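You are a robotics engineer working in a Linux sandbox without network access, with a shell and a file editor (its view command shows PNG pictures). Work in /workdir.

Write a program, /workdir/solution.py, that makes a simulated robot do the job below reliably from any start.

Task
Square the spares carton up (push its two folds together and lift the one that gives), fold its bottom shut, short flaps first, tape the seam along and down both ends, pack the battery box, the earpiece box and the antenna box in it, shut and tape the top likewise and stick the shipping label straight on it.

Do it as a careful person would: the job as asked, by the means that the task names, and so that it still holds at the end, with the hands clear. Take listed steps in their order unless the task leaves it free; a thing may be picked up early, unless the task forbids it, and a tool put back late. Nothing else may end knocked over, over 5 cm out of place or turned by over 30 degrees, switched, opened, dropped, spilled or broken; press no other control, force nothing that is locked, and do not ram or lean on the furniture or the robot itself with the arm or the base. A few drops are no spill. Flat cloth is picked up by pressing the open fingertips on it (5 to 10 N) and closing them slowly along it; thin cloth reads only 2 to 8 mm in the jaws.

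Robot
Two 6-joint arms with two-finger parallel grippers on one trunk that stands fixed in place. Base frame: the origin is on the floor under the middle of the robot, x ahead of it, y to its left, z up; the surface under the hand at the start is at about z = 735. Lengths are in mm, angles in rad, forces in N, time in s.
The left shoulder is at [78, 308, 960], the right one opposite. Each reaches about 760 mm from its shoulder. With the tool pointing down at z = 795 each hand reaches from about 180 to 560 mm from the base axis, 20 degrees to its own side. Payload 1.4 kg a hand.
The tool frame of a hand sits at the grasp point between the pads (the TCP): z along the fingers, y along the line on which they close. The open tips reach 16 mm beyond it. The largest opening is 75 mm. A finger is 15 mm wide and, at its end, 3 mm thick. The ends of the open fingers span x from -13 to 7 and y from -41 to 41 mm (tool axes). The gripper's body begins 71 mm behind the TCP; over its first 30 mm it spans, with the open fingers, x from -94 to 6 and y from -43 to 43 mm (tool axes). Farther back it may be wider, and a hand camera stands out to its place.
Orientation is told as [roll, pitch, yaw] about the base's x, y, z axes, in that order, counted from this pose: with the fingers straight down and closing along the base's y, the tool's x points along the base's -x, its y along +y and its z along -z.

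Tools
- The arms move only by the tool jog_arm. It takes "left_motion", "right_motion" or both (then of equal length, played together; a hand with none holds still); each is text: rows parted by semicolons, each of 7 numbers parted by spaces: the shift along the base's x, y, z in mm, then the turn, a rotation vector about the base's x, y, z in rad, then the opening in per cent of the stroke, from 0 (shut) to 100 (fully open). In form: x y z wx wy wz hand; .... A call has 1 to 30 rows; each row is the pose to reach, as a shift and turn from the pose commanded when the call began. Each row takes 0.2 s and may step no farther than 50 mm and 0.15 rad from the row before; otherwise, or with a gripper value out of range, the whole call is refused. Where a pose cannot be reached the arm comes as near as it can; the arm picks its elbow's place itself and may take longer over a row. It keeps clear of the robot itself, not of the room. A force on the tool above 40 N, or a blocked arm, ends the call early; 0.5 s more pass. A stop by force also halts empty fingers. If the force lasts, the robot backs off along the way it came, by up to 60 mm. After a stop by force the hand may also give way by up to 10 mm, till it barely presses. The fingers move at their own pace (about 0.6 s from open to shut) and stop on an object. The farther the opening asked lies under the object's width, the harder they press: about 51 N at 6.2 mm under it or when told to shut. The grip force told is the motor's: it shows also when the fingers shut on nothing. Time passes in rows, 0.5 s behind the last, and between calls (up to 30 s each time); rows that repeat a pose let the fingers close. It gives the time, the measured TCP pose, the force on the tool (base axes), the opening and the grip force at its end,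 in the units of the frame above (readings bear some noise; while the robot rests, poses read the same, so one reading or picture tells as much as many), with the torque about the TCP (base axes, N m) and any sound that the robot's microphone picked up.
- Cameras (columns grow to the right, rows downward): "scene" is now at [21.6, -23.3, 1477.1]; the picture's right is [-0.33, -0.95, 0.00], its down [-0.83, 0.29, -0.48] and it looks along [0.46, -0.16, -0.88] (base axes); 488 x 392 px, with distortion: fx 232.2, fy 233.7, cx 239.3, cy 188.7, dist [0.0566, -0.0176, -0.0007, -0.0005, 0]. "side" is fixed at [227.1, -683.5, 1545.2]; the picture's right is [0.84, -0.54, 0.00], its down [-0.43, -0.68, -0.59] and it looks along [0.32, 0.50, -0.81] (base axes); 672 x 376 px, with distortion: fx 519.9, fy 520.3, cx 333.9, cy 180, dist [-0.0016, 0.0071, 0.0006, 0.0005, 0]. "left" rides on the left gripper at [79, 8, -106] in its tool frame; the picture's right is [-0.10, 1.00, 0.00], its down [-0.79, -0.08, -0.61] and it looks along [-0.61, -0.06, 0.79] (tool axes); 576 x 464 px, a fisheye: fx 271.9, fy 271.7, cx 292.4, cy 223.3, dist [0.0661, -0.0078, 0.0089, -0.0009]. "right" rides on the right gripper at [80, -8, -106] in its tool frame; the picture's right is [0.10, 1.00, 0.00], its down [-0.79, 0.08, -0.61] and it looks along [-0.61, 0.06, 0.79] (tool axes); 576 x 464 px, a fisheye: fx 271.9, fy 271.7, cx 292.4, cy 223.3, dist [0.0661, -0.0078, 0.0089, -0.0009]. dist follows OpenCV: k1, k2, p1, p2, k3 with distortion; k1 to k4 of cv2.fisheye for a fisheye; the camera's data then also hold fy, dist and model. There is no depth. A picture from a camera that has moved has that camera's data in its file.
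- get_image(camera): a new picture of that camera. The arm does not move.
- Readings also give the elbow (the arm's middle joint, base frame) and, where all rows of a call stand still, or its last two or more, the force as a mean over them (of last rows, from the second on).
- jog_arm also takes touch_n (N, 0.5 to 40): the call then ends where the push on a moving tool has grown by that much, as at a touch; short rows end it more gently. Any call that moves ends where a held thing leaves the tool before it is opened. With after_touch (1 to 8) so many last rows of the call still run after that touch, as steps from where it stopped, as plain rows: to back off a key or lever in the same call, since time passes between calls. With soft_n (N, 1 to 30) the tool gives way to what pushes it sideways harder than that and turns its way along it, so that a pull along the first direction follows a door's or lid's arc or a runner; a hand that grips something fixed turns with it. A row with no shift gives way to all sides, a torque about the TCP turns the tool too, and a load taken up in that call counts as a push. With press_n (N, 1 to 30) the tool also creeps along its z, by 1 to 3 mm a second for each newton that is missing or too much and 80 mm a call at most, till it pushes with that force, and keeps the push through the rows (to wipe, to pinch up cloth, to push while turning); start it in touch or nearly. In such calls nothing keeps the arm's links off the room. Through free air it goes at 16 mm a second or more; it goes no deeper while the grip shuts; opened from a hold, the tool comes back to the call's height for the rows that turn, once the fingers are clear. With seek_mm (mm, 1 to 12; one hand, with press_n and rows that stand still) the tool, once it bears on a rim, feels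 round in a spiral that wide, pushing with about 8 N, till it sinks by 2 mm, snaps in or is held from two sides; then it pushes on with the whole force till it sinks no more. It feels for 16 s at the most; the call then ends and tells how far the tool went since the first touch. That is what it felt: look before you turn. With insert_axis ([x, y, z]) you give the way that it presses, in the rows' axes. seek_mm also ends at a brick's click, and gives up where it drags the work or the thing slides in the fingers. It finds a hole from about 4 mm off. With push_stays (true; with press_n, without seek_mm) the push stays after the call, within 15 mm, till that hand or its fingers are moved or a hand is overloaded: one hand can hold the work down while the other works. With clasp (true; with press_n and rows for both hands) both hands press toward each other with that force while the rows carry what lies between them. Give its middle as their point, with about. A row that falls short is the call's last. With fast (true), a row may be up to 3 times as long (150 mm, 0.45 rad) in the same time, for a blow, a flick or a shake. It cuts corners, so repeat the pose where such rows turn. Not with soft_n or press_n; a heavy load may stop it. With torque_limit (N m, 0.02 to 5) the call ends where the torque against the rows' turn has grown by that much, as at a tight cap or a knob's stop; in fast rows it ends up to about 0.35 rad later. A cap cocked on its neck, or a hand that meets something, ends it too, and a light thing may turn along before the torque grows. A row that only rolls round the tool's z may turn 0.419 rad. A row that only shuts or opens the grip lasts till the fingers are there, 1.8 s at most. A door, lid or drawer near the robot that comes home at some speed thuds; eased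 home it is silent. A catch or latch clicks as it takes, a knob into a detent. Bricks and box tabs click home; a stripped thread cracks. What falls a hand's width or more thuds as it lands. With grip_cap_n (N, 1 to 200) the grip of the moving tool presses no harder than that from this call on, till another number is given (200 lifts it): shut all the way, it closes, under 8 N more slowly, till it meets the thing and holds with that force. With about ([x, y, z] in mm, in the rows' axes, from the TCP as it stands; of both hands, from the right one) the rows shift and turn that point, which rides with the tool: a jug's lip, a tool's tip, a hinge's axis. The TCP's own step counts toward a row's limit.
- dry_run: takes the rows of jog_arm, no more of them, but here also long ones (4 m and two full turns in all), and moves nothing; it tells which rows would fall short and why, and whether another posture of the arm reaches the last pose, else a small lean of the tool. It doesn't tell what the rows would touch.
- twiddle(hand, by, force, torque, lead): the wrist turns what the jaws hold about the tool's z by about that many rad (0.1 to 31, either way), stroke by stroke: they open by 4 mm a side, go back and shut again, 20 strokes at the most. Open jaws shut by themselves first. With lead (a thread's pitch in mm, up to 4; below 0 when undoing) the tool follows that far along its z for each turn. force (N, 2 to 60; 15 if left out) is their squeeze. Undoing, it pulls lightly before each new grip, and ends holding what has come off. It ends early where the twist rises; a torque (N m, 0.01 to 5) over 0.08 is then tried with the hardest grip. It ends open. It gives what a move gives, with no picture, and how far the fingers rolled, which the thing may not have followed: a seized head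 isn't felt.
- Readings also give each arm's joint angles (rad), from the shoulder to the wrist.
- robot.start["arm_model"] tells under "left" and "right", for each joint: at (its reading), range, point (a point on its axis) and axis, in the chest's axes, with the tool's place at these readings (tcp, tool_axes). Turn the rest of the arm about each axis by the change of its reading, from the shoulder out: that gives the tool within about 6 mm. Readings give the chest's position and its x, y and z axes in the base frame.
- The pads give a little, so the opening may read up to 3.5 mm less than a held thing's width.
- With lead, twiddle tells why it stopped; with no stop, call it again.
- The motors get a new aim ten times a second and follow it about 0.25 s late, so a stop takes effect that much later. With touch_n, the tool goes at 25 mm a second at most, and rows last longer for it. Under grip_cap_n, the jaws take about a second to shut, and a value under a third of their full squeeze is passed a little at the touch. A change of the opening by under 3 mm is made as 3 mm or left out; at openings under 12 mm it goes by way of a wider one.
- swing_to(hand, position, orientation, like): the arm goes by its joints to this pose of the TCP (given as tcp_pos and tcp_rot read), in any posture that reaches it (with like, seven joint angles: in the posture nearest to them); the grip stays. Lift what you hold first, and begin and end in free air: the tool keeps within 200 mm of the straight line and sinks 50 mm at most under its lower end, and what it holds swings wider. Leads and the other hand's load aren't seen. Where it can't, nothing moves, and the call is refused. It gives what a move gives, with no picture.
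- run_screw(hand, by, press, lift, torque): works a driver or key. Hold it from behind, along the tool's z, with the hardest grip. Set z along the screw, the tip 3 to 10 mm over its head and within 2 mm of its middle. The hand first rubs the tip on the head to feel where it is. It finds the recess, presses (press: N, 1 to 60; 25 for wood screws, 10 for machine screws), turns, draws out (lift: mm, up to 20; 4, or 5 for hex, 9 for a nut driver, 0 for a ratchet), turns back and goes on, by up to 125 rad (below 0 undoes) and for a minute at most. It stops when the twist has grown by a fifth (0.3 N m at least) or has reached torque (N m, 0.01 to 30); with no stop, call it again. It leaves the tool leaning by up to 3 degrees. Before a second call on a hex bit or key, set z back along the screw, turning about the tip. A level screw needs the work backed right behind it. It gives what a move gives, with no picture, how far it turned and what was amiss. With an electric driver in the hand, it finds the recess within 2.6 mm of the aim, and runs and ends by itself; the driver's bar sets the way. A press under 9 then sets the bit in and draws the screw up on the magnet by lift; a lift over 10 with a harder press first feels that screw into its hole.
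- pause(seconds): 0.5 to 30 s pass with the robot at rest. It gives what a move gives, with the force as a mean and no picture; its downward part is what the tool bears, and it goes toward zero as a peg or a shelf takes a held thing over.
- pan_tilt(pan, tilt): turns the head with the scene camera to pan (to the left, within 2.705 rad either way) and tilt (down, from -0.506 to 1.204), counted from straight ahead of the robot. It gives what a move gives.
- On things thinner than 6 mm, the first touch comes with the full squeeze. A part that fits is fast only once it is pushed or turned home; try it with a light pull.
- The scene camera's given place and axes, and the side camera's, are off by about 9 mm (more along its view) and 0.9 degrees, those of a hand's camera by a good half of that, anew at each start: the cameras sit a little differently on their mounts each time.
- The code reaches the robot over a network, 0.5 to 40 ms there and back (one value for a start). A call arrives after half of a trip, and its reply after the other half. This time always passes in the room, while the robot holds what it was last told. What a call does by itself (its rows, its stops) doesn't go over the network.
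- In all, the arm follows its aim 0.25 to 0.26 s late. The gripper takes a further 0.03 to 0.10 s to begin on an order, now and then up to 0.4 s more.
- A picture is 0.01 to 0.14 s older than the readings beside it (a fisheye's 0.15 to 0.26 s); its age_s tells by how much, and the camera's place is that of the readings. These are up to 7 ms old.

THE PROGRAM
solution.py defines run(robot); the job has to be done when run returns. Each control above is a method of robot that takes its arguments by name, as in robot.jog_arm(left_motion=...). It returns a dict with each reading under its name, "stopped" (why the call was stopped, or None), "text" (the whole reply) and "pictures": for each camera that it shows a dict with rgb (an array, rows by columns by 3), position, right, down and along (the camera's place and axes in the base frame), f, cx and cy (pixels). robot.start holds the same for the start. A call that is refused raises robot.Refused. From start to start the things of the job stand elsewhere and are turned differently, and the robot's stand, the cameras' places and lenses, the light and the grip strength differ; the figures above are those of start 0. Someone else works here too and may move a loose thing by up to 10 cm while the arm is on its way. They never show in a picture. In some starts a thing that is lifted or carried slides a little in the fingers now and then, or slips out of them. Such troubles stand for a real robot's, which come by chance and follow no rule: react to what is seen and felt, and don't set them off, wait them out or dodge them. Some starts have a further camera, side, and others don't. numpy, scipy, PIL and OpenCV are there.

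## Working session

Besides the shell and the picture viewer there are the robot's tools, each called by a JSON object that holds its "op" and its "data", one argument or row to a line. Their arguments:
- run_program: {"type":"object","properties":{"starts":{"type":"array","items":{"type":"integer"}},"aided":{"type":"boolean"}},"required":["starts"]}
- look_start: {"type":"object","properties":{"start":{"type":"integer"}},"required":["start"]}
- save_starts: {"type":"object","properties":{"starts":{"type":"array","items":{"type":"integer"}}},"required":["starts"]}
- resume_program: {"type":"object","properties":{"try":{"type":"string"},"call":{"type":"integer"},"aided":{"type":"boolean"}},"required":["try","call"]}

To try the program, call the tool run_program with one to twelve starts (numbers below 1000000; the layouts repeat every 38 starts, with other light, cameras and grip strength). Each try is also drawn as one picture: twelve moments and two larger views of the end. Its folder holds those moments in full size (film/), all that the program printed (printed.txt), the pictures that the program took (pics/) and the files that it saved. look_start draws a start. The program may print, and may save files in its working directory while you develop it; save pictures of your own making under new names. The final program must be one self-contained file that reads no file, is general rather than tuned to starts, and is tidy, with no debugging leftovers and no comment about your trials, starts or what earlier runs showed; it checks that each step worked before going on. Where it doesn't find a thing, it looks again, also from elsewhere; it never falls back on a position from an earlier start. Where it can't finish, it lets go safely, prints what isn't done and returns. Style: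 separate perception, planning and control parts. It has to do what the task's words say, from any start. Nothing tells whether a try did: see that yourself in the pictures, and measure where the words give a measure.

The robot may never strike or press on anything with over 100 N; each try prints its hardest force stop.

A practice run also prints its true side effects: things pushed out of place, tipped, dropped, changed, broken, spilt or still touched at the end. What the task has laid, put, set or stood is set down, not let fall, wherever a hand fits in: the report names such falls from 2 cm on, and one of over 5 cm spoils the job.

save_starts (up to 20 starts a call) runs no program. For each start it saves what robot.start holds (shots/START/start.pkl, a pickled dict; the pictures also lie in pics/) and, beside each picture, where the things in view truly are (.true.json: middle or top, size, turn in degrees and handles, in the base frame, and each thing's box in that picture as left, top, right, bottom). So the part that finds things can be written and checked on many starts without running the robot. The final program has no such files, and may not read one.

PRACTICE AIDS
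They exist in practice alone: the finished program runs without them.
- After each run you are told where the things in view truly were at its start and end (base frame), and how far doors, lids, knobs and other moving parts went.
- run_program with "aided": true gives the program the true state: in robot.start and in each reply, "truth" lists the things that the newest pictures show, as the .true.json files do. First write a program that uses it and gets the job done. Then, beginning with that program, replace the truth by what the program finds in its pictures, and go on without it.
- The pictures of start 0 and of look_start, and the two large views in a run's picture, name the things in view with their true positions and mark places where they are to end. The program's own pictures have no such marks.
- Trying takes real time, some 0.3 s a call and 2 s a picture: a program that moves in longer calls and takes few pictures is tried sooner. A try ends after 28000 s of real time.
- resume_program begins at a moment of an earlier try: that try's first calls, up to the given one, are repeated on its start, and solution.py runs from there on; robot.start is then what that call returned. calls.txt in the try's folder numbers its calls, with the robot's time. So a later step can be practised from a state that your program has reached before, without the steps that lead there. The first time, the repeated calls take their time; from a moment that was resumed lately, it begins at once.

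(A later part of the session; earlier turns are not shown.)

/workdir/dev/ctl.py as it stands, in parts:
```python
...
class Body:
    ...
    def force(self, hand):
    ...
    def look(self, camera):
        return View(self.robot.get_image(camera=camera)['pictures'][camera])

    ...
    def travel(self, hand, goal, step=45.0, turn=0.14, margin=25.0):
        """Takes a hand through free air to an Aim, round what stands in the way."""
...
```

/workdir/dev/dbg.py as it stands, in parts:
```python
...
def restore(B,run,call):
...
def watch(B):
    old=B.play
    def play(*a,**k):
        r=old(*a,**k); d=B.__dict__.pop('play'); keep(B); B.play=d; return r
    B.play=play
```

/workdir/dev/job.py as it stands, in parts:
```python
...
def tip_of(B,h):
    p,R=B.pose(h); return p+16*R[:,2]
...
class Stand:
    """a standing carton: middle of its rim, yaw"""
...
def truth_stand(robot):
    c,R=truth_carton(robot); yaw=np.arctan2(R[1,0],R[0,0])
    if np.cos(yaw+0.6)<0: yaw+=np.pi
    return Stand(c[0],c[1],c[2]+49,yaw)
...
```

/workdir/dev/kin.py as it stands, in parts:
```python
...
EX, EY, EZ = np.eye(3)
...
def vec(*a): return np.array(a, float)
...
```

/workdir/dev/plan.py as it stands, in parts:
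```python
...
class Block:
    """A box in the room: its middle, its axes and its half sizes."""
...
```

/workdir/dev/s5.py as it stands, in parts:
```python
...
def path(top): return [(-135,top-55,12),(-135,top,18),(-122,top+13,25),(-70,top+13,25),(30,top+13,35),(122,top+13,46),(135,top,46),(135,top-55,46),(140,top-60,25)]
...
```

```bash
cd /workdir/dev; cat job.py tape.py roll.py
```

```text
from dbg import *
from ctl import *
TABLE=735.0
def tip(p,R,**k): return Aim(p-16*R[:,2],R,**k)
def tip_of(B,h):
    p,R=B.pose(h); return p+16*R[:,2]
def truth_carton(robot):
    """centre and axes (u,v,w) from the live truth"""
    T={t['name']:t for t in robot.last.get('truth') or []}
    g=lambda k:vec(*T['spares carton'+k]['centre']) if 'spares carton'+k in T else None
    W=[T[k] for k in T if k.endswith('wall')]
    if not W: return None
    v=-unit(T['spares carton left wall']['axis'] if 'spares carton left wall' in T else W[0]['axis'])
    t=np.radians(W[0]['now'] if 'back' not in W[0]['name'] else 180-W[0]['now']); d=86.75*vec(np.cos(t),np.sin(t))
    P=[(g(k),q) for k,q in(('',-d),(' back wall',d),(' left wall',(-121.75,0)),(' right wall',(121.75,0))) if g(k) is not None]
    if len(P)<2: return None
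    X=np.array([p for p,_ in P]); Q=np.array([(q[0],0,q[1]) for _,q in P])
    R=Rot.align_vectors(np.r_[X-X.mean(0),[200*v]],np.r_[Q-Q.mean(0),[200*EY]])[0].as_matrix()
    return X.mean(0)-R@Q.mean(0),R
def say(robot,tag):
    k=truth_carton(robot); T=robot.truth; g=lambda k:T.get('spares carton '+k,{}).get('now','?')
    s='?' if k is None else 'o %s yaw %.0f tip %.0f roll %.0f'%(k[0].round().astype(int),np.degrees(np.arctan2(k[1][1,0],k[1][0,0])),np.degrees(np.arctan2(-k[1][2,1],k[1][2,2])),np.degrees(k[1][2,0]))
    log('   ',tag,s,'w',g('left wall'),'bot',*[g(k+' bottom flap') for k in('left','right','front','back')],'top',*[g(k+' top flap') for k in('left','right','front','back')])
def clasp_tool(n,m,beta,roll):
    z=np.cos(np.radians(beta))*n+np.sin(np.radians(beta))*m
    return z
d=np.radians
def truth_room(B,robot):
    for t in robot.truth.values():
        if 'carton' not in t['name'] and 'size' in t and 'centre' in t:
            B.room[t['name']]=[Block(t['centre'],rz(d(t.get('yaw',0))),vec(*t['size'])/2)]
    k=truth_carton(robot)
    if k is not None: B.room['carton']=[Block(k[0],k[1],(124,133,89))]
def tell(R):
    z=R[:,2]; t=np.degrees(np.arccos(-z[2])); h=np.degrees(np.arctan2(z[1],z[0]))
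    Q=(rz(d(h))@ry(-d(t))@DOWN).T@R
    return '(t%.0f h%.0f r%.0f)'%(t,h,np.degrees(np.arctan2(Q[1,0],Q[0,0])))
class Stand:
    """a standing carton: middle of its rim, yaw"""
    def __init__(s,x,y,rim,yaw):
        s.o=vec(x,y,rim); s.R=rz(yaw); s.a,s.b=s.R[:,0],s.R[:,1]
        s.sides={'s-':(-s.a,121.75,87),'s+':(s.a,121.75,87),'l-':(-s.b,86.75,122),'l+':(s.b,86.75,122)}
    def at(s,side,inward,up,along=0):
        n,h,_=s.sides[side]; return s.o+n*(h-inward)+up*EZ+along*np.cross(EZ,n)
    def wall(s,side):
        n,h,w=s.sides[side]; H=(s.o[2]-TABLE)/2
        return Block(s.o+n*h-H*EZ,np.column_stack([n,np.cross(EZ,n),EZ]),(2,w,H))
    def flap(s,side,angle=0):
        n,h,w=s.sides[side]; t=np.cross(EZ,n); Q=rot(t,-d(angle))@np.column_stack([n,t,EZ])
        return Block(s.o+n*h+Q[:,2]*43,Q,(2,w,43))
    def walls(s): return [s.wall(k) for k in s.sides]
def truth_stand(robot):
    c,R=truth_carton(robot); yaw=np.arctan2(R[1,0],R[0,0])
    if np.cos(yaw+0.6)<0: yaw+=np.pi
    return Stand(c[0],c[1],c[2]+49,yaw)
def att(t,h,r): return rz(d(h))@ry(-d(t))@DOWN@rz(d(r))
def pinch_plan(B,hand,S,side,angles,obstacles,alongs=(-45,-20,0,20,45)):
    n,h,w=S.sides[side]; t=np.cross(EZ,n); P=[];Rs=[];par=[]
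    for s in alongs:
        for lean in range(-60,61,10):
            for roll in(1,-1):
                z=-np.cos(d(lean))*EZ+np.sin(d(lean))*t; R0=frame(z,roll*np.cross(n,z))
                Q=[rot(t,-d(f)) for f in angles]
                p=[S.at(side,0,0,s)+q@EZ*68 for q in Q]; R=[q@R0 for q in Q]
                P.append([p[0]+45*Q[0][:,2]]+p); Rs.append([R[0]]+R); par.append((s,lean,roll))
    P,Rs=np.array(P),np.array(Rs)
    sc=np.min([ease(hand,P[:,:2],Rs[:,:2],tool_balls(45),obstacles),ease(hand,P[:,1:],Rs[:,1:],tool_balls(4),obstacles),
               ease(hand,P[:,1:2],Rs[:,1:2],HAND_BALLS,[S.flap(side,angles[0])])+0.3],0)
    i=sc.argmax(); log('pinch',hand,side,par[i],'%.2f'%sc[i],tell(Rs[i,1]))
    return [Aim(p,R) for p,R in zip(P[i],Rs[i])]
def pinch(B,hand,way,press=3):
    B.travel(hand,Aim(way[0].p,way[0].R,60))
    B.go(**{hand:way[1]},step=15)
    B.go(**{hand:[Aim(grip=g) for g in(30,10,0,0,0)]})
    if way[2:]: B.go(**{hand:[Aim(a.p,a.R,push=-press*EZ) for a in way[2:]]},turn=0.06)
def unpinch(B,hand):
    B.go(**{hand:[Aim(grip=g,push=NONE) for g in(15,30,45,60)]})
    B.go(**{hand:Aim(B.aim[hand].p-45*B.aim[hand].R[:,2]+15*EZ)},step=15)
def push_flap(robot,B,hand,side,way,others,S=None,verbose=True):
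    if S is None: B.look('scene'); S=truth_stand(robot)
    T=np.array([S.at(side,*w) for w in way])
    R,sc=best_attitude(hand,T,tool_balls(0),B.around(hand,['carton'])+others); log('push',hand,side,tell(R),'%.2f'%sc)
    B.travel(hand,tip(T[0],R,grip=0))
    for w,t in zip(way[1:],T[1:]):
        B.go(**{hand:tip(t,R)},step=12)
        if verbose: B.look('scene'); say(robot,w); log(B.force(hand))
    return R
TIPPING=((0,-20,0,0,0),(10,-12,.1,0,.5),(25,-8,.35,2,.5),(40,-6,.6,5,.7),(55,-5,.85,8,1),(65,-4,1,8,1),(65,-3,1,0,0),(73,-2,1,0,0),(81,-1,1,0,-.3),(89,-1,1,0,-.5))
def tipping_plan(B,c,yaw0,goal,yaw1,far=133,hands=HANDS):
    """c: middle of the lying carton's walls; far: from there to its far end"""
    p0=vec(c[0],c[1],TABLE)+rz(yaw0)@EY*far; p1=vec(goal[0],goal[1],TABLE)-rz(yaw1)@EY*89
    par=[(s,t,roll) for s in(-60,-40,-20,0,20,40) for t in range(-60,61,10) for roll in(1,-1)]
    P=[];Rs=[]
    for s,t,roll in par:
        z=np.cos(d(t))*EY-np.sin(d(t))*EX; R0=frame(z,roll*np.cross(EZ,z))
        def pose(a,f,k,dz,ft):
            C=rz(yaw0+(yaw1-yaw0)*k)@rx(-d(a))
            return p0+(p1-p0)*k+dz*EZ+C@(vec(s,-48-far,176)+rx(d(f))@vec(0,-66,0)),C@rx(d(ft))@R0
        p,R=pose(0,0,0,0,-20); out=[(p-rz(yaw0)@vec(0,50,0)+8*EZ,R),(p,R)]+[pose(a,f,k,dz,f) for a,f,k,dz,_ in TIPPING]
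        out.append((out[-1][0]+55*EZ,out[-1][1]))
        P.append([o[0] for o in out]); Rs.append([o[1] for o in out])
    P,Rs=np.array(P),np.array(Rs); body=[Block(c,rz(yaw0),(124,133,89))]
    best=(-9,)
    for hand in hands:
        sc=np.minimum(ease(hand,P,Rs,tool_balls(10),[b for k,v in B.room.items() if k!='carton' for b in v]),ease(hand,P[:,1:2],Rs[:,1:2],HAND_BALLS,body)+0.3)
        i=sc.argmax(); log('tipping',hand,par[i],'%.2f'%sc[i])
        if sc[i]>best[0]: best=sc[i],hand,P[i],Rs[i]
    return best[1:]
def tip_up(robot,B,hand,P,R):
    go=lambda w,**k:B.go(**{hand:w},**k)
    B.travel(hand,Aim(P[0],R[0],70)); go(Aim(P[1]),step=15)
    go([Aim(grip=25)]*3+[Aim(P[1]+(P[2]-P[1])*k,R[2],g) for k,g in((.25,18),(.5,12),(.75,6),(1,0),(1,0),(1,0))])
    B.look('scene'); say(robot,'pinched')
    for i in range(3,len(P)-1):
        go(Aim(P[i],R[i],push=TIPPING[i-2][4]*EZ),step=12,turn=0.05)
        B.look('scene'); say(robot,TIPPING[i-2][0])
    go([Aim(grip=g,push=NONE) for g in(8,16,24,32,40)]); go(Aim(P[-1]),step=15)
    B.look('scene'); say(robot,'stood')
def fold_plan(B,hand,S,side,way,share,obstacles,alongs=(0,),tilts0=(20,35,50,60,70),tilts1=(10,20,30,40,50,60),lean=None):
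    """way: (inward, up); the tilt goes from a first to a last value as share tells"""
    n=S.sides[side][0]
    g=np.array([(a,t0,t1,h,r) for a in alongs for t0 in tilts0 for t1 in tilts1 if t1<=t0 for h in range(-120,121,15) for r in(-90,-60,-30,0,30,60,90)],float)
    tilt=d(g[:,1:2]+(g[:,2:3]-g[:,1:2])*np.array(share))
    R=turns(2,d(g[:,3:4]))@turns(1,-tilt)@DOWN@turns(2,d(g[:,4:5]))
    T=np.array([S.at(side,*w) for w in way])+g[:,0,None,None]*np.cross(EZ,n)
    P=T-16*R[...,2]
    sc=ease(hand,P,R,tool_balls(0),obstacles)
    if lean is not None: sc=np.minimum(sc,lean(R[...,2]@n/-R[...,2,2]))
    i=sc.argmax(); log('fold',hand,side,g[i],'%.2f'%sc[i])
    return [Aim(p,r,0,NONE) for p,r in zip(P[i],R[i])]
def walk(robot,B,hand,way,tags,every=1):
    for i,(a,t) in enumerate(zip(way,tags)):
        B.go(**{hand:a},step=12,turn=0.08)
        if i%every==every-1 or i==len(way)-1: B.look('scene'); say(robot,t); log(B.force(hand))
def see(robot,B,angles={}):
    B.look('scene'); S=truth_stand(robot); B.room['carton']=S.walls()+[S.flap(k,angles.get(k,0)) for k in S.sides]; return S
def crease_plan(B,hand,S,side,obstacles,angles=(0,0,12,25,38,50,60,75,92,110,128,145,160)):
    """the shut fingers lie across the flap's edge from inside and bear it down, then go on with their tips"""
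    n=S.sides[side][0]; t=np.cross(EZ,n); h0=np.degrees(np.arctan2(n[1],n[0]))
    g=np.array([(s,t0,t1,h,h1,r) for s in(-20,0,20) for t0 in(58,62,66) for t1 in(20,25,30) for h in range(-20,21,10) for h1 in(0,.5,1) for r in(0,)],float)
    s,t0,t1,h,h1,r=g.T[:,:,None]; f=d(np.array(angles,float)); k=np.clip((np.array(angles)-56)/50,0,1)
    R=turns(2,d(h0+h*(1+(h1-1)*k)))@turns(1,-d(t0+(t1-t0)*k))@DOWN@turns(2,d(r*(1-k)))
    along=np.cos(f)[:,None]*EZ-np.sin(f)[:,None]*n; out=np.sin(f)[:,None]*EZ+np.cos(f)[:,None]*n
    z=R[...,2]; over=np.maximum((z*out).sum(-1),0)[...,None]
    T=S.at(side,0,0)+s[...,None]*t+(85-24*np.sqrt(1-over**2))*along+(24*over+6)*out+24*(z[:,:1]@t)[...,None]*t
    T[:,0]+=25*EZ
    P=T-16*z
    sc=ease(hand,P,R,tool_balls(0),obstacles)
    i=sc.argmax(); log('crease',hand,side,g[i],'%.2f'%sc[i],tell(R[i,0]),tell(R[i,-1]))
    return [Aim(p,q,0,-EZ*np.interp(a,(0,25,60,90),(7,6,4.5,3))*(j>0)) for j,(p,q,a) in enumerate(zip(P[i],R[i],angles))],angles
def grip_long(B,S,s=-70,tilt=55):
    """left hand pinches the far long flap near the near-left end"""
    R=S.R@att(tilt,0,0); p=S.at('l+',0,66)+s*S.a
    return [Aim(p+45*EZ,R),Aim(p,R)]
def move_stand(B,hand,S,S2,push=0):
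    a=B.aim[hand]; Q=S2.R@S.R.T
    B.go(**{hand:Aim(S2.o+Q@(a.p-S.o),Q@a.R,push=push*EZ)},step=10,turn=0.04)
def short_flap(robot,B,S,side,down,hold=8,verbose=False,skip=False):
    W,tags=crease_plan(B,'right',S,side,B.around('right',['carton'])+[b for k in S.sides if k!=side for b in(S.flap(k,115*(k in down)),S.wall(k))])
    B.travel('right',W[0])
    if skip: W=W[:1]+[Aim(W[7].p+25*EZ,W[7].R,0,NONE)]*6+W[7:]
    if verbose: walk(robot,B,'right',W[1:],tags[1:],2)
    else: B.go(right=W[1:],step=8,turn=0.06)
    robot.pause(seconds=hold)
    B.go(right=[Aim(w.p,w.R,push=NONE) for w in W[-2:6:-1]]+[Aim(W[0].p,W[0].R)],step=25)

def long_plan(B,S,side,obstacles,angles=(0,0,10,20,32,45,57,70,82,92)):
    """the left hand's shut fingers lie aslant across the long flap's edge and bear it down"""
    n=S.sides[side][0]; t=S.a; sign=np.sign(n@S.b); h0=np.degrees(np.arctan2(t[1],t[0]))
    g=np.array([(s,t0,t1,h,h1) for s in(-85,-65,-45,-25) for t0 in(66,70,74,78) for t1 in(30,40,50) for h in(30,40,50,60) for h1 in(0,.5,1)],float)
    g=g[np.tan(d(g[:,1]))*np.sin(d(g[:,3]))>np.tan(d(58))]
    s,t0,t1,h,h1=g.T[:,:,None]; f=d(np.array(angles,float)); k=np.clip((np.array(angles)-50)/40,0,1)
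    R=turns(2,d(h0+sign*h*(1+(h1-1)*k)))@turns(1,-d(t0+(t1-t0)*k))@DOWN
    along=np.cos(f)[:,None]*EZ-np.sin(f)[:,None]*n; out=np.sin(f)[:,None]*EZ+np.cos(f)[:,None]*n
    z=R[...,2]; over=np.maximum((z*out).sum(-1)/np.sqrt(1-(z@t)**2),0)[...,None]
    T=S.at(side,0,4)+s[...,None]*t+(85-22*np.sqrt(1-over**2))*along+(22*over+6)*out+22*((z[:,:1]@t)/np.sqrt(1-(z[:,:1]@t)**2))[...,None]*t
    T[:,0]+=25*EZ
    P=T-16*z
    sc=ease('left',P,R,tool_balls(0),obstacles)
    i=sc.argmax(); log('long',side,g[i],'%.2f'%sc[i],tell(R[i,0]),tell(R[i,-1]))
    return [Aim(p,q,0,(-EZ*np.interp(a,(0,25,60,90),(10,11,8,6))-n*np.interp(a,(0,10,20,45),(0,3,3,0)))*(j>0)) for j,(p,q,a) in enumerate(zip(P[i],R[i],angles))],angles
def hold_both(S,s=-70,tilt=55,push=12):
    R=S.R@att(tilt,0,0); p=S.o+s*S.a+10*EZ
    return [tip(p+70*EZ,R,grip=100,push=NONE),tip(p+35*EZ,R,grip=100,push=-3*EZ),tip(p,R,grip=100,push=-push*EZ)]
from job import *
ROLLER=vec(140,-49.5,0); GRIP_AT=vec(-54,-17,-4); GUN_MIDDLE=vec(33,-5,0)
GUN_BALLS=np.array([(31,7.5,0,58),(140,-49.5,15,14),(140,-49.5,-15,14),(120,-35,15,18),(120,-35,-15,18),(92,-25,0,30),(-90,-17,0,18),(-115,-17,0,18),(-140,-17,0,18)],float)
def grasp_axes(tilt,roll): return att(tilt,0,roll)
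def hold_gun(B,GR):
    loc=lambda p:(p-GRIP_AT)@GR
    B.load['right']=(5.4,loc(GUN_MIDDLE)); B.point['right']=loc(ROLLER); B.held['right']=np.c_[loc(GUN_BALLS[:,:3]),GUN_BALLS[:,3]]
def drop_gun(B):
    B.load['right']=(0.0,NONE); B.point['right']=NONE; B.held['right']=None
def gun_axes(heading,phi):
    s,c=np.sin(d(phi)),np.cos(d(phi))
    return rz(heading)@np.column_stack([(s,0,-c),(c,0,s),(0,-1,0)])
def gun_aim(S,GR,s,z,phi,push=None,n=0):
    G=S.R@gun_axes(0,phi)
    return Aim(S.o+s*S.a+n*S.b+z*EZ+G@(GRIP_AT-ROLLER),G@GR,0,push)
def gun_now(B,S,GR):
    p,R=B.pose('right'); G=S.R.T@R@GR.T
    return (S.R.T@(p-S.o)+G@(ROLLER-GRIP_AT)).round(),round(np.degrees(np.arctan2(G[0,0],-G[2,0])))
def gun_true(robot,S):
    if 'handles' not in robot.truth['red tape gun']: return '?'
    T=robot.truth['red tape gun']; c=S.R.T@(vec(*T['centre'])-S.o); h=S.R.T@(vec(*T['handles'][0])-S.o)-c
    phi=np.arctan2(-h[0],h[2])-np.arctan2(17,93); s,k=np.sin(phi),np.cos(phi)
    return (c+140*vec(s,0,-k)-49.5*vec(k,0,s)+vec(0,-h[1]*140/93,0)).round(),round(np.degrees(phi)),'n',int(c[1]),int(h[1])
def take_gun(B,c,yaw,GR):
    G=rz(yaw); p=c+G@GRIP_AT; R=G@GR
    B.travel('right',Aim(p+70*EZ,R,60)); B.go(right=Aim(p),step=15); B.go(right=[Aim(grip=g) for g in(40,30,0,0,0)])
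    hold_gun(B,GR); B.go(right=Aim(p+30*EZ),step=10)
def put_gun(B,c,yaw,GR):
    G=rz(yaw); p=c+G@GRIP_AT; R=G@GR
    B.go(right=Aim(p+30*EZ,R),step=25,turn=0.1); B.go(right=Aim(p),step=10); drop_gun(B); B.go(right=[Aim()]+[Aim(grip=g) for g in(30,45,60)]); B.go(right=Aim(p+70*EZ),step=25)
from tape import *
def roll_frames(S,goal,yaw1):
    """poses (middle, axes, roll, turn) of the standing carton as it is slid and then rolled away from the robot on to its side"""
    H=185.; out=[]
    yaw0=np.arctan2(S.a[1],S.a[0]); m0=vec(*S.o[:2],TABLE); m1=vec(*goal,TABLE)-rz(yaw1)@vec(0,H/2+89,0)
    for a,k in((0,0),(0,.25),(0,.5),(0,.75),(0,1),(12,1),(25,1),(38,1),(51,1),(64,1),(77,1),(90,1)):
        Y=rz(yaw0+(yaw1-yaw0)*k); C=Y@rx(-d(a)); out.append((m0+(m1-m0)*k+Y@vec(0,89,0)+C@vec(0,-89,H/2),C,a,(yaw1-yaw0)*k))
    return out
def clasp_plan(S,frames,hand,obstacles,at=(-52,28)):
    sign=1 if hand=='right' else -1
    R0=attitudes(range(10,91,10),range(0,360,10),range(0,360,30)); R0=R0[(R0[:,:,2]@S.a)*sign<-0.15]
    best=(-9,)
    tool=tool_balls(0); body=np.delete(tool,[6,10],0)
    for rho,kap in((0,1),(.33,1),(.66,1),(0,.5),(.33,.5),(.66,.5),(0,0),(.33,0)):
        R=np.stack([rot(C[:,0],-rho*d(a))@rz(kap*y)@R0 for _,C,a,y in frames],1)
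        T=np.array([o+C@vec(sign*125,*at) for o,C,_,_ in frames]); P=T-16*R[...,2]
        sc=ease(hand,P,R,tool,obstacles)
        for i,(o,C,a,_) in enumerate(frames):
            g=(Block(o,C,(123.5,89,92.5)).gap(P[:,i,None]+body[:,:3]@np.swapaxes(R[:,i],-1,-2))-body[:,3])
            sc=np.minimum(sc,((g+5)/np.linalg.norm(body[:,:3]-vec(0,0,16),axis=1)).min(-1)/0.25)
            sc=np.minimum(sc,-sign*(R[:,i,:,2]@C[:,0])/(0.7 if a else 0.35))
        i=sc.argmax()
        if sc[i]>best[0]: best=sc[i],P[i],R[i]; txt='%s %s %.2f %s %s'%(rho,kap,sc[i],tell(R[i,0]),tell(R[i,-1]))
    log('clasp',hand,txt)
    return best
SG={'left':1,'right':-1}
def roll_over(robot,B,S,goal,yaw1):
    F=roll_frames(S,goal,yaw1); things=[b for k,v in B.room.items() if k!='carton' for b in v]
    B.room['carton']=[Block(S.o-92*EZ,S.R,(124,89,95))]
    W={h:clasp_plan(S,F,h,things)[1:] for h in HANDS}
    for h in HANDS:
        P,R=W[h]; B.point[h]=16*EZ; B.travel(h,Aim(P[0]-SG[h]*25*S.a,R[0],0))
    step=lambda i,f=7:{h:Aim(W[h][0][i],W[h][1][i],0,SG[h]*f*F[i][1][:,0]) for h in HANDS}
    B.go(**step(0,0),step=8); B.go(**step(0),ramp=2.5); ok=True
    for i in range(1,len(F)):
        B.go(**step(i),step=12,turn=0.05); B.look('scene'); say(robot,F[i][2]); f=[SG[h]*B.force(h)@F[i][1][:,0] for h in HANDS]; log(F[i][0],np.array(f))
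        if min(f)<2.5: ok=False; break
    B.go(**step(i,0),ramp=4); B.go(**{h:Aim(W[h][0][i]-SG[h]*30*F[i][1][:,0]) for h in HANDS},step=15); B.look('scene'); say(robot,'end')
    for h in HANDS: B.point[h]=NONE
    return ok
```

```bash
cd /workdir; ls runs | tail -15; grep -v "pic scene" runs/057*/log.txt | cut -c1-200
```

```text
043_start14
044_start14
045_start14
046_start14
047_start14
048_start14
049_start14
050_start14
051_start14
052_start14
053_start14
054_start14
055_start14
056_start14
057_start14
restore err 0.20000000000000284
start [ 415.5 -152.5  871. ] -74.1 90 [-122.1  -49.1  -66.8] [ 8.4 -0.1 -0.8] [132.4 -50.1 -67.3] [-7.8 -0.3  0.5]
#308 t420   L [337 -33 870] F[-2  8 -2] w0.0 R [ 408 -304  874] F[ 2 -7 -1] w0.0  
(10, 15, 7) [ 424.2 -149.5  879.5] -73.4 94 [-122.   -49.3  -63.6] [ 6.  -0.1  0.6] [132.3 -51.1 -62.8] [-7.6 -0.6  0.9]
#310 t421   L [346 -31 887] F[-3  7 -2] w0.0 R [ 417 -301  889] F[-1 -6 -1] w0.0  
(20, 30, 7) [ 433.8 -147.2  888. ] -73.1 103 [-122.1  -49.6  -56. ] [ 5.6 -0.4  0.6] [131.6 -52.1 -56.6] [-7.7 -0.3  1. ]
#312 t422   L [339 -33 875] F[-2  7  1] w0.0 R [ 411 -304  877] F[ 2 -6  1] w0.0  
(10, 15, 7) [ 424.  -150.   881.8] -72.3 97 [-122.1  -45.2  -61.6] [ 7.7 -0.1  0. ] [132.2 -51.3 -62.2] [-7.8 -0.   0.6]
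#314 t423   L [329 -36 859] F[-2  7  1] w0.0 R [ 401 -307  862] F[ 3 -6  1] w0.0  
(0, 0, 7) [ 412.5 -152.8  872. ] -72.0 91 [-121.5  -43.   -68. ] [ 6.7 -0.1  0.5] [132.6 -50.1 -67.6] [-7.8 -0.4  0.7]
#316 t424   L [346 -32 860] F[-3  8 -2] w0.0 R [ 418 -301  862] F[ 0 -6  0] w0.0  
(20, 0, 7) [ 429.2 -148.   871.8] -71.6 90 [-121.9  -42.1  -66.5] [ 7.1 -0.3 -0.2] [131.4 -50.2 -67. ] [-8.   0.7  0.4]
#318 t425   L [364 -26 862] F[-4  7  1] w0.0 R [ 437 -296  862] F[-1 -4  1] w0.0  
(40, 0, 7) [ 448.2 -142.5  871. ] -71.5 90 [-122.   -42.6  -63.6] [ 8.2 -0.2 -1.1] [131.1 -50.6 -65.9] [-7.9  1.   0.1]
#320 t426   L [347 -30 857] F[ 1  6 -2] w0.0 R [ 420 -300  861] F[ 5 -8  0] w0.0  
(20, 0, 7) [ 434.5 -146.2  871. ] -73.0 90 [-121.4  -49.2  -68.2] [6.9 0.  0.3] [132.4 -50.4 -66.7] [-7.2 -1.2  0.7]
#322 t427   L [329 -35 856] F[0 6 0] w0.0 R [ 400 -306  860] F[ 4 -8 -2] w0.0  
(0, 0, 7) [ 416.2 -152.   871. ] -73.8 90 [-121.9  -50.1  -69.6] [ 6.7 -0.1  0.9] [132.4 -50.1 -67.8] [-7.1 -1.3  0.8]
#324 t428   L [336 -32 870] F[-4  9 -2] w0.0 R [ 408 -303  873] F[ 2 -7 -2] w0.0  
(10, 15, 7) [ 424.  -148.5  879. ] -73.3 94 [-121.7  -49.4  -64.1] [ 6.2 -0.2  0.8] [132.5 -51.2 -62.8] [-7.1 -1.2  1. ]
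#326 t429   L [347 -30 887] F[-6 10 -1] w0.0 R [ 417 -301  889] F[ 0 -4  0] w0.0  
(20, 30, 7) [ 435.5 -146.5  888.2] -73.5 104 [-121.9  -50.6  -56.1] [ 6.2 -0.4  0.4] [132.1 -53.1 -56. ] [-7.7  0.5  0.5]
#328 t431   L [328 -36 860] F[-1  7  2] w0.0 R [ 401 -307  863] F[ 2 -6  1] w0.0  
(0, 0, 7) [ 413.  -152.2  872.8] -71.9 91 [-122.3  -43.9  -67.5] [ 8.7 -0.1 -0.6] [132.3 -51.  -67.3] [-7.7 -0.   0.3]
#330 t432   L [328 -36 845] F[-3  8  4] w0.0 R [ 402 -307  853] F[ 2 -6  0] w0.0  
(0, -15, 7) [ 412.5 -152.5  871. ] -71.7 90 [-121.9  -43.1  -80.2] [ 8.2 -0.2 -0.2] [132.5 -49.3 -75.1] [-8.  -0.2 -0.5]
#332 t433   L [328 -36 830] F[-2  8  2] w0.0 R [ 402 -306  838] F[ 1 -9  1] w0.0  
(0, -30, 7) [ 412.4 -152.4  871. ] -71.6 90 [-121.9  -43.1  -95.8] [ 7.8 -0.2  0.1] [132.  -49.7 -90.4] [-7.9 -0.7 -0.5]
#334 t434   L [327 -35 857] F[-2  6 -2] w0.0 R [ 400 -306  861] F[ 2 -8 -1] w0.0  
(0, 0, 7) [ 418.8 -150.1  885.2] -72.7 100 [-122.   -52.6  -82.7] [ 7.5 -0.1 -0.1] [132.6 -55.7 -81.5] [-7.3 -1.2  0.7]
#336 t435   L [314 -39 857] F[ 0  6 -2] w0.0 R [ 385 -311  858] F[ 3 -6 -1] w0.0  
(-15, 0, 7) [ 404.9 -154.3  883.9] -73.3 100 [-121.7  -53.1  -81.5] [ 7.7 -0.2  0.5] [133.2 -55.2 -83.2] [-7.2 -1.6  1.6]
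#338 t436   L [299 -42 855] F[-1  6 -3] w0.0 R [ 371 -315  858] F[ 4 -8 -2] w0.0  
(-30, 0, 7) [ 389.5 -158.   884. ] -73.5 98 [-121.4  -52.8  -83.4] [ 7.1 -0.   0.4] [134.1 -53.8 -83. ] [-7.1 -2.   1.7]
#340 t437   L [285 -47 856] F[-1  6  0] w0.0 R [ 357 -319  858] F[ 3 -8 -2] w0.0  
(-45, 0, 7) [ 375.5 -162.   884.5] -73.5 98 [-121.4  -52.9  -83.7] [7.3 0.1 0.6] [134.6 -54.3 -83.3] [-7.3 -0.7  1.2]
#342 t438   L [299 -43 860] F[-5  9  2] w0.0 R [ 369 -315  861] F[ 1 -6  0] w0.0  
(-30, 0, 7) [ 387.  -158.5  886. ] -72.4 101 [-121.8  -48.4  -80.6] [10.1 -0.2 -1.7] [133.1 -55.9 -82.5] [-8.1  0.9  0.4]
#344 t439   L [312 -39 871] F[-3  9 -3] w0.0 R [ 383 -311  873] F[ 1 -7 -3] w0.0  
(-15, 15, 7) [ 404.  -153.5  891.2] -72.4 108 [-121.8  -52.4  -75.1] [ 6.9 -0.1 -0. ] [132.8 -58.7 -75.4] [-7.7 -0.3  1. ]
```

```bash
cd /workdir; grep -v "pic scene" runs/056*/log.txt | cut -c1-200 | tail -60; cat runs/056*/solution.py
```

```text
[ 393.8 -161.7  827.5] [5.6 7.9]
#311 t422   L [312 -27 854] F[ 0  7 -2] w0.0 R [ 340 -310  862] F[ 2 -9 -2] w0.0  
    0 o [ 388 -154  871] yaw -82 tip 90 roll -0 w 90.4 bot 89.9 89.9 90.2 90.2 top 1.2 -0.0 0.3 0.9
[ 381.2 -164.   827.5] [6.5 7.6]
#313 t423   L [306 -26 853] F[0 8 0] w0.0 R [ 322 -310  862] F[ 1 -9 -1] w0.0  
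    0 o [ 386 -155  871] yaw -84 tip 90 roll -0 w 90.4 bot 89.9 89.9 90.2 90.2 top 1.2 -0.0 0.3 0.9
[ 368.6 -166.3  827.5] [5.8 7.6]
#315 t425   L [333 -24 879] F[-4 10 -1] w0.0 R [ 345 -308  888] F[ 2 -9 -2] w0.0  
    12 o [ 386 -158  871] yaw -85 tip 90 roll 0 w 90.4 bot 89.9 89.9 90.2 90.2 top 1.2 -0.0 0.3 0.9
[ 389.8 -165.6  844. ] [6.7 8.5]
#317 t426   L [372 -24 906] F[-6 10  1] w0.0 R [ 382 -307  910] F[ 0 -8  0] w0.0  
    25 o [ 387 -161  871] yaw -86 tip 90 roll 0 w 90.4 bot 89.9 89.9 90.2 90.2 top 1.2 -0.0 0.3 0.9
[ 416.  -164.7  856.4] [7.8 8.3]
#319 t428   L [413 -27 931] F[-4  8  2] w0.0 R [ 420 -302  924] F[-1 -5  0] w0.0  
    38 o [ 388 -158  871] yaw -86 tip 90 roll -0 w 90.3 bot 89.9 89.9 90.2 90.2 top 1.2 -0.0 0.3 0.9
[ 444.4 -163.7  862.7] [6.9 6.7]
#321 t429   L [449 -29 932] F[-5  7  1] w0.0 R [ 461 -301  928] F[-2 -4 -1] w0.0  
    51 o [ 425 -160  871] yaw -86 tip 90 roll -0 w 90.3 bot 89.9 89.9 90.2 90.2 top 1.2 -0.0 0.3 0.9
[ 473.4 -162.7  862.4] [6.3 7.1]
#323 t430   L [492 -28 932] F[-8 10  4] w0.0 R [ 504 -299  928] F[-4 -3  1] w0.0  
    64 o [ 468 -158  871] yaw -86 tip 90 roll -0 w 90.3 bot 89.9 89.9 90.2 90.2 top 1.2 -0.0 0.3 0.9
[ 501.7 -161.7  855.5] [6.7 6.9]
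#325 t432   L [536 -26 934] F[-7 10  3] w0.0 R [ 547 -296  930] F[-4 -4  5] w0.0  
    77 o [ 505 -156  880] yaw -86 tip 99 roll -0 w 90.3 bot 89.9 89.9 90.2 90.2 top 1.1 -0.0 0.3 0.9
[ 527.6 -160.8  842.5] [8.5 6.9]
#327 t433   L [569 -42 930] F[-7  5  5] w0.0 R [ 575 -283  892] F[-6  0  0] w0.0  
    90 o [ 501 -140  871] yaw -89 tip 90 roll 0 w 90.3 bot 89.9 89.9 90.2 90.2 top 1.1 0.0 0.3 0.9
[ 550. -160.  824.] [3.3 3.6]
#329 t434   L [572 -38 930] F[ 3 -4  5] w0.0 R [ 577 -294  883] F[-4  4  1] w0.0  
#330 t435   L [578  -3 931] F[ 4 -2  6] w0.0 R [ 578 -325  884] F[-5  3  0] w0.0  
    end o [ 502 -128  880] yaw -89 tip 90 roll 4 w 90.3 bot 89.9 89.9 90.1 90.2 top 1.1 0.0 0.3 0.9
#332 pic side
#333 t439   R [ 351 -479  949] F[ 4 -2  1] w0.0  
tipping left (-60, -40, 1) 0.92
#334 t446   L [337 -73 921] F[-2  5  1] w52.9  
#335 t447   L [386 -69 911] F[-3  3  1] w52.9  
#336 t450   L [390 -70 931] F[-1  0 -2] w0.0  
    pinched o [ 508 -130  871] yaw -94 tip 90 roll 0 w 90.3 bot 90.2 90.2 90.1 90.3 top 1.0 0.0 0.5 0.9
#338 t451   L [406 -83 953] F[-1  1 -2] w0.0  
    10 o [ 508 -130  871] yaw -94 tip 90 roll 0 w 90.3 bot 90.2 90.2 90.1 90.3 top 1.0 0.0 0.5 0.9
#340 t453   L [ 418 -101  982] F[-1  1 -1] w0.0  
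    25 o [ 508 -130  871] yaw -94 tip 90 roll 0 w 90.3 bot 90.2 90.2 90.1 90.3 top 1.0 0.0 0.5 0.9
#342 t454   L [ 430 -105  994] F[-2  3 -2] w0.0  
    40 o [ 508 -130  871] yaw -94 tip 90 roll 0 w 90.3 bot 90.2 90.2 90.1 90.3 top 1.0 0.0 0.5 0.9
#344 t456   L [440 -95 993] F[ 2 -2  1] w0.0  
    55 o [ 508 -130  871] yaw -94 tip 90 roll 0 w 90.3 bot 90.2 90.2 90.1 90.3 top 1.0 0.0 0.5 0.9
#346 t458   L [444 -79 977] F[ 4 -5  1] w0.0  
    65 o [ 508 -130  871] yaw -94 tip 90 roll 0 w 90.3 bot 90.2 90.2 90.1 90.3 top 1.0 0.0 0.5 0.9
#348 t459   L [440 -78 963] F[ 2 -2  2] w0.0  
    65 o [ 508 -130  871] yaw -94 tip 90 roll 0 w 90.3 bot 90.2 90.2 90.1 90.3 top 1.0 0.0 0.5 0.9
#350 t460   L [464 -62 946] F[-1  0  0] w0.0  
    73 o [ 508 -130  871] yaw -94 tip 90 roll 0 w 90.3 bot 90.2 90.2 90.1 90.3 top 1.0 0.0 0.5 0.9
#352 t461   L [488 -51 938] F[ 4 -4  2] w0.0  
    81 o [ 518 -128  871] yaw -96 tip 90 roll 0 w 90.3 bot 90.2 90.2 90.1 90.3 top 1.0 0.0 0.1 0.9
#354 t462   L [522 -44 936] F[ 5 -4  4] w0.0  
    89 o [ 532 -128  871] yaw -98 tip 90 roll 0 w 90.3 bot 90.2 90.2 90.1 90.3 top 1.0 0.0 0.4 0.9
#356 t464   L [523 -47 937] F[ 0 -1  5] w29.9  
#357 t466   L [507 -34 960] F[-8  5 -3] w30.1  
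    stood o [ 530 -126  871] yaw -97 tip 90 roll -0 w 90.3 bot 90.0 90.0 90.1 90.3 top 1.0 0.0 0.5 0.9
#359 pic side
import sys,os
sys.path.insert(0,'/workdir/dev')
from roll import *
def run(robot):
    robot=Spy(robot); B=Body(robot); restore(B,'055',301); watch(B)
    B.go(left=Aim(B.aim['left'].p+vec(0,40,0),push=NONE),right=Aim(B.aim['right'].p+vec(0,-40,0),push=NONE))
    S=Stand(419,-157,920,d(-74))
    roll_over(robot,B,S,(550,-160),d(-88)); B.look('side')
    if os.environ.get('FAKE'): c,yaw=vec(592,-160,824),d(-88)
    else: c,R=truth_carton(robot); yaw=np.arctan2(R[1,0],R[0,0]); yaw+=np.pi*(np.sin(yaw)>0)
    B.room['carton']=[Block(c-42*rz(yaw)@EY,rz(yaw),(124,93,89))]
    B.travel('right',Aim(vec(350,-480,950),att(20,0,0)))
    hand,P,R=tipping_plan(B,c,yaw,(470,-130),d(-57),far=51,hands=('left',))
    tip_up(robot,B,hand,P,R); B.look('side')
```

```bash
cd /workdir
cat > solution.py <<'E'
import sys,os
sys.path.insert(0,'/workdir/dev')
from roll import *
def run(robot):
    robot=Spy(robot); B=Body(robot); restore(B,'052',273); watch(B)
    B.look('scene'); S=truth_stand(robot) if not os.environ.get('FAKE') else Stand(489,-98,920,d(-41))
    B.room['carton']=[Block(S.o-92*EZ,S.R,(124,89,95))]
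    B.travel('left',Aim(vec(330,300,980),att(20,0,0)))
    B.point['right']=16*EZ
    for t,h,r,g in((25,20,0,0),(25,20,0,40),(55,20,0,0),(55,20,90,0),(55,20,90,40),(55,20,150,0)):
        B.look('scene'); S=truth_stand(robot) if not os.environ.get('FAKE') else S
        R=att(t,h,r); p=S.o-40*S.b+30*S.a
        try: B.travel('right',tip(p+45*EZ,R,grip=g))
        except RuntimeError as e: log(e); continue
        B.go(right=tip(p+(5+(r==90)*g*.3)*EZ,R,push=-5*EZ),step=10); a=B.aim['right']
        log('test',t,h,r,g)
        for x in(15,30,0,-15,0):
            B.go(right=Aim(a.p+x*S.a),step=8); B.look('scene')
            if not os.environ.get('FAKE'): log(x,S.R.T@(truth_stand(robot).o-S.o),S.R.T@(tip_of(B,'right')-p),S.R.T@B.force('right'))
        B.go(right=tip(p+45*EZ,R,push=NONE))
E
python3 dev/fake.py 052 273 | tail -3; grep -v '^#' /tmp/fk/log.txt | tail
```

```text
fake ok
restore err 0.0
test 25 20 0 0
test 25 20 0 40
test 55 20 0 0
test 55 20 90 0
test 55 20 90 40
right out of reach [ 473.1 -152.4  974.2] [ 15.   -1.4  49.7 -13.2  -4.1 147.1] -0.51
```

{"op": "resume_program", "data": {
  "try": "052_start14",
  "call": 273,
  "aided": true
}}

```text
start 14: the program ran to its end; ended at 435 s after 73 calls; force stops 0; side effects: none; picture: runs/058_start14/film.png
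truly, at the start (base frame, mm): spares carton middle [450.0, -95.0, 737.0], turned -90.0 degrees; battery box middle [361.0, 78.0, 749.0], turned -26.0 degrees; spares carton inside top [405.0, -95.0, 823.0], turned -90.0 degrees; earpiece box middle [301.0, 179.0, 751.0], turned 46.0 degrees; antenna box middle [401.0, 253.0, 748.0], turned -83.0 degrees; shipping label middle [600.0, 150.0, 810.0], turned -90.0 degrees; spares carton front bottom flap middle [356.0, -95.0, 737.0], turned to 0.0 degrees (shut 90.0, open 0.0); spares carton left bottom flap middle [360.0, -60.0, 744.0], turned to 0.0 degrees (shut 90.0, open 0.0); spares carton back bottom flap middle [356.0, -265.0, 747.0], turned to 0.0 degrees (shut 90.0, open 0.0); spares carton left wall middle [450.0, -60.0, 744.0], turned to 2.0 degrees (shut 90.0, open 0.0); spares carton right bottom flap middle [360.0, -300.0, 740.0], turned to -0.0 degrees (shut 90.0, open 0.0); spares carton back wall middle [450.0, -265.0, 747.0], turned to 178.0 degrees (shut 90.0, open 0.0); spares carton right wall middle [450.0, -300.0, 740.0], turned to 2.0 degrees (shut 90.0, open 0.0); label feeder middle [626.0, 150.0, 772.0], turned -90.0 degrees; spares carton left top flap middle [540.0, -60.0, 744.0], turned to 0.0 degrees (shut 90.0, open 0.0); spares carton front top flap middle [544.0, -95.0, 737.0], turned to 0.0 degrees (shut 90.0, open 0.0)
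truly, at the end (base frame, mm): spares carton middle [467.0, -174.0, 871.0], turned -40.0 degrees; battery box middle [359.0, 92.0, 749.0], turned -17.0 degrees; spares carton inside top [523.0, -108.0, 916.0], turned -40.0 degrees; earpiece box middle [301.0, 179.0, 751.0], turned 46.0 degrees; antenna box middle [401.0, 253.0, 748.0], turned -83.0 degrees; shipping label middle [600.0, 150.0, 810.0], turned -90.0 degrees; spares carton front bottom flap middle [495.0, -141.0, 922.0], turned to 90.2 degrees (shut 90.0, open 0.0); spares carton right bottom flap middle [582.0, -159.0, 918.0], turned to 90.0 degrees (shut 90.0, open 0.0); spares carton back bottom flap middle [551.0, -74.0, 922.0], turned to 90.2 degrees (shut 90.0, open 0.0); spares carton left bottom flap middle [463.0, -56.0, 918.0], turned to 90.0 degrees (shut 90.0, open 0.0); spares carton right wall middle [616.0, -186.0, 871.0], turned to 90.4 degrees (shut 90.0, open 0.0); spares carton back wall middle [579.0, -41.0, 871.0], turned to 89.6 degrees (shut 90.0, open 0.0); spares carton left wall middle [430.0, -28.0, 871.0], turned to 90.4 degrees (shut 90.0, open 0.0); spares carton front top flap middle [467.0, -173.0, 778.0], turned to 0.7 degrees (shut 90.0, open 0.0); spares carton right top flap middle [615.0, -186.0, 782.0], turned to -0.0 degrees (shut 90.0, open 0.0); spares carton back top flap middle [578.0, -41.0, 778.0], turned to 1.0 degrees (shut 90.0, open 0.0)
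truly, parts that move: spares carton front bottom flap turns from 90 (shut) to 0 (open) degrees: 0 at the start, 0 to 90.2 on the way, 90.2 at the end; spares carton left bottom flap turns from 90 (shut) to 0 (open) degrees: 0 at the start, 0 to 90 on the way, 90 at the end; spares carton back bottom flap turns from 90 (shut) to 0 (open) degrees: 0 at the start, 0 to 90.3 on the way, 90.2 at the end; spares carton left wall turns from 90 (shut) to 0 (open) degrees: 2 at the start, 2 to 90.4 on the way, 90.4 at the end; spares carton right bottom flap turns from 90 (shut) to 0 (open) degrees: -0 at the start, -0 to 90 on the way, 90 at the end; spares carton back wall turns from 90 (shut) to 0 (open) degrees: 178 at the start, 89.6 to 178 on the way, 89.6 at the end; spares carton right wall turns from 90 (shut) to 0 (open) degrees: 2 at the start, 2 to 90.4 on the way, 90.4 at the end; spares carton left top flap turns from 90 (shut) to 0 (open) degrees: 0 at the start, 0 to 1.2 on the way, 1.2 at the end
```

```bash
cd /workdir; grep -v '^#' runs/058*/log.txt | cut -c1-200; cat runs/058*/printed.txt | tail -5
```

```text
restore err 0.19999999999998863
test 25 20 0 0
15 [-0.2  2.1  0. ] [-1.3 -5.9  8.9] [ 2.6  1.6 -8.2]
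30 [13.5  5.8  0. ] [13.3 -2.9  8.9] [ 2.6  1.  -7.8]
0 [13.5  5.8  0. ] [ 8.3 -0.8  9.9] [-0.8  0.6 -6.2]
-15 [10.3  6.   0. ] [ 3.7 -0.1 10.3] [-2.5  0.4 -5.3]
0 [10.3  6.   0. ] [ 6.5 -1.4  9.5] [-0.9  0.6 -6.2]
test 25 20 0 40
15 [-0.1  1.6  0. ] [-2.5 -5.   9. ] [ 2.5  1.3 -8. ]
30 [14.3  3.7  0. ] [12.6 -2.8  8.9] [ 2.5  1.1 -7.7]
0 [14.3  3.7  0. ] [ 7.4 -1.4 10.7] [-0.3  0.8 -6.6]
-15 [9.7 4.8 0. ] [ 1.2 -0.2 11.6] [-1.9  0.6 -6. ]
0 [9.7 4.8 0. ] [ 3.6 -1.  10.4] [-0.4  0.5 -6.6]
test 55 20 0 0
15 [0.4 0.3 0. ] [18.1  4.4 17.8] [ 0.6  1.4 -7.5]
30 [0.4 0.3 0. ] [33.9  5.  17.9] [ 0.5  1.  -7. ]
0 [0.4 0.3 0. ] [ 5.1  7.5 18.3] [-0.3 -0.5 -6. ]
-15 [0.4 0.3 0. ] [-10.2   8.2  18.1] [-0.7 -1.1 -5.7]
0 [0.4 0.3 0. ] [ 3.8  7.1 17.9] [-0.5 -0.1 -6.3]
test 55 20 90 0
15 [-0.4  3.6  0. ] [ 6.8  6.6 15.9] [ 1.7  1.3 -7.1]
30 [8.1 3.6 0. ] [19.3  8.1 15.9] [ 2.   0.3 -6.8]
0 [ 8.1 -1.   0. ] [11.4  3.4 17. ] [-1.2 -1.  -5.6]
-15 [ 5.7 -1.3  0. ] [ 0.7  1.8 17.3] [-2.1 -0.8 -5.6]
0 [5.6 0.8 0. ] [ 3.8  2.9 16.3] [ 0.1  1.8 -6.9]
test 55 20 90 40
15 [ 9.  13.3  0. ] [ 7.9  5.6 28.6] [ 2.2  2.2 -7.6]
30 [19.3 15.5  0. ] [18.8  7.6 28.4] [ 2.2  0.7 -7.3]
0 [19.  9.  0.] [13.8  3.  29.8] [-1.8 -1.3 -5.4]
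-15 [7.4 6.7 0. ] [ 1.1  0.8 30.3] [-1.4  0.8 -6.3]
0 [7.5 9.4 0. ] [ 3.7  2.3 29.2] [ 0.4  2.4 -7.4]
right out of reach [ 507.6 -161.6  974.2] [ 11.7   5.2  42.7 -12.7  -6.8 145.2] -0.48
```

```bash
cd /workdir; cat > solution.py <<'E'
import sys,os
sys.path.insert(0,'/workdir/dev')
from roll import *
def run(robot):
    robot=Spy(robot); B=Body(robot); restore(B,'052',273); watch(B)
    B.look('scene'); S=truth_stand(robot) if not os.environ.get('FAKE') else Stand(489,-98,920,d(-41))
    B.room['carton']=[Block(S.o-92*EZ,S.R,(124,89,95))]
    B.travel('left',Aim(vec(330,300,980),att(20,0,0)))
    B.point['right']=16*EZ
    for t,h,r,g in((35,20,0,0),(45,20,0,0),(55,20,0,0),(65,20,0,0),(45,20,45,0),(45,20,90,0),(65,20,90,0),(45,20,115,0),(35,70,150,0),(45,70,150,0),(25,20,0,0)):
        B.look('scene'); S=truth_stand(robot) if not os.environ.get('FAKE') else S
        R=att(t,h,r); p=S.o-62*S.b+30*S.a
        try: B.travel('right',tip(p+45*EZ,R,grip=g))
        except RuntimeError as e: log(e); continue
        B.go(right=tip(p+7*EZ,R,push=-5*EZ),step=10); a=B.aim['right']
        log('test',t,h,r,g); 
        if t==55: B.look('side')
        for x in(28,-28):
            B.go(right=Aim(a.p+x*S.a),step=8); B.look('scene')
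            if not os.environ.get('FAKE'): log(x,S.R.T@(truth_stand(robot).o-S.o),S.R.T@(tip_of(B,'right')-p),S.R.T@B.force('right'))
        B.go(right=Aim(push=NONE)); B.go(right=Aim(B.aim['right'].p+35*EZ))
E
python3 dev/fake.py 052 273 | tail -3; grep -v '^#' /tmp/fk/log.txt | tail -12
```

```text
fake ok
restore err 0.0
test 35 20 0 0
test 45 20 0 0
test 55 20 0 0
test 65 20 0 0
test 45 20 45 0
test 45 20 90 0
test 65 20 90 0
test 45 20 115 0
test 35 70 150 0
test 45 70 150 0
test 25 20 0 0
```

{"op": "resume_program", "data": {
  "try": "052_start14",
  "call": 273,
  "aided": true
}}

```text
start 14: the program ran to its end; ended at 478 s after 102 calls; force stops 0; side effects: none; picture: runs/059_start14/film.png
truly, at the start (base frame, mm): spares carton middle [450.0, -95.0, 737.0], turned -90.0 degrees; battery box middle [361.0, 78.0, 749.0], turned -26.0 degrees; spares carton inside top [405.0, -95.0, 823.0], turned -90.0 degrees; earpiece box middle [301.0, 179.0, 751.0], turned 46.0 degrees; antenna box middle [401.0, 253.0, 748.0], turned -83.0 degrees; shipping label middle [600.0, 150.0, 810.0], turned -90.0 degrees; spares carton front bottom flap middle [356.0, -95.0, 737.0], turned to 0.0 degrees (shut 90.0, open 0.0); spares carton left bottom flap middle [360.0, -60.0, 744.0], turned to 0.0 degrees (shut 90.0, open 0.0); spares carton back bottom flap middle [356.0, -265.0, 747.0], turned to 0.0 degrees (shut 90.0, open 0.0); spares carton left wall middle [450.0, -60.0, 744.0], turned to 2.0 degrees (shut 90.0, open 0.0); spares carton right bottom flap middle [360.0, -300.0, 740.0], turned to -0.0 degrees (shut 90.0, open 0.0); spares carton back wall middle [450.0, -265.0, 747.0], turned to 178.0 degrees (shut 90.0, open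 0.0); spares carton right wall middle [450.0, -300.0, 740.0], turned to 2.0 degrees (shut 90.0, open 0.0); label feeder middle [626.0, 150.0, 772.0], turned -90.0 degrees; spares carton left top flap middle [540.0, -60.0, 744.0], turned to 0.0 degrees (shut 90.0, open 0.0); spares carton front top flap middle [544.0, -95.0, 737.0], turned to 0.0 degrees (shut 90.0, open 0.0)
truly, at the end (base frame, mm): spares carton middle [442.0, -65.0, 871.0], turned -42.0 degrees; battery box middle [354.0, 98.0, 749.0], turned -16.0 degrees; spares carton inside top [500.0, -1.0, 916.0], turned -42.0 degrees; earpiece box middle [301.0, 179.0, 751.0], turned 46.0 degrees; antenna box middle [401.0, 253.0, 748.0], turned -83.0 degrees; shipping label middle [600.0, 150.0, 810.0], turned -90.0 degrees; spares carton front bottom flap middle [471.0, -33.0, 922.0], turned to 90.2 degrees (shut 90.0, open 0.0); spares carton right bottom flap middle [558.0, -54.0, 918.0], turned to 89.9 degrees (shut 90.0, open 0.0); spares carton left bottom flap middle [441.0, 53.0, 918.0], turned to 89.9 degrees (shut 90.0, open 0.0); spares carton back bottom flap middle [528.0, 32.0, 922.0], turned to 90.1 degrees (shut 90.0, open 0.0); spares carton right wall middle [590.0, -82.0, 871.0], turned to 90.4 degrees (shut 90.0, open 0.0); spares carton left wall middle [409.0, 81.0, 871.0], turned to 90.4 degrees (shut 90.0, open 0.0); spares carton back wall middle [557.0, 64.0, 871.0], turned to 89.6 degrees (shut 90.0, open 0.0); spares carton front top flap middle [441.0, -66.0, 778.0], turned to -1.9 degrees (shut 90.0, open 0.0); spares carton right top flap middle [590.0, -82.0, 782.0], turned to -0.0 degrees (shut 90.0, open 0.0); spares carton left top flap middle [410.0, 81.0, 782.0],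 turned to 1.6 degrees (shut 90.0, open 0.0)
truly, parts that move: spares carton front bottom flap turns from 90 (shut) to 0 (open) degrees: 0 at the start, 0 to 90.2 on the way, 90.2 at the end; spares carton left bottom flap turns from 90 (shut) to 0 (open) degrees: 0 at the start, 0 to 90 on the way, 89.9 at the end; spares carton back bottom flap turns from 90 (shut) to 0 (open) degrees: 0 at the start, 0 to 90.3 on the way, 90.1 at the end; spares carton left wall turns from 90 (shut) to 0 (open) degrees: 2 at the start, 2 to 90.4 on the way, 90.4 at the end; spares carton right bottom flap turns from 90 (shut) to 0 (open) degrees: -0 at the start, -0 to 90 on the way, 89.9 at the end; spares carton back wall turns from 90 (shut) to 0 (open) degrees: 178 at the start, 89.6 to 178 on the way, 89.6 at the end; spares carton right wall turns from 90 (shut) to 0 (open) degrees: 2 at the start, 2 to 90.4 on the way, 90.4 at the end; spares carton left top flap turns from 90 (shut) to 0 (open) degrees: 0 at the start, 0 to 1.6 on the way, 1.6 at the end
```

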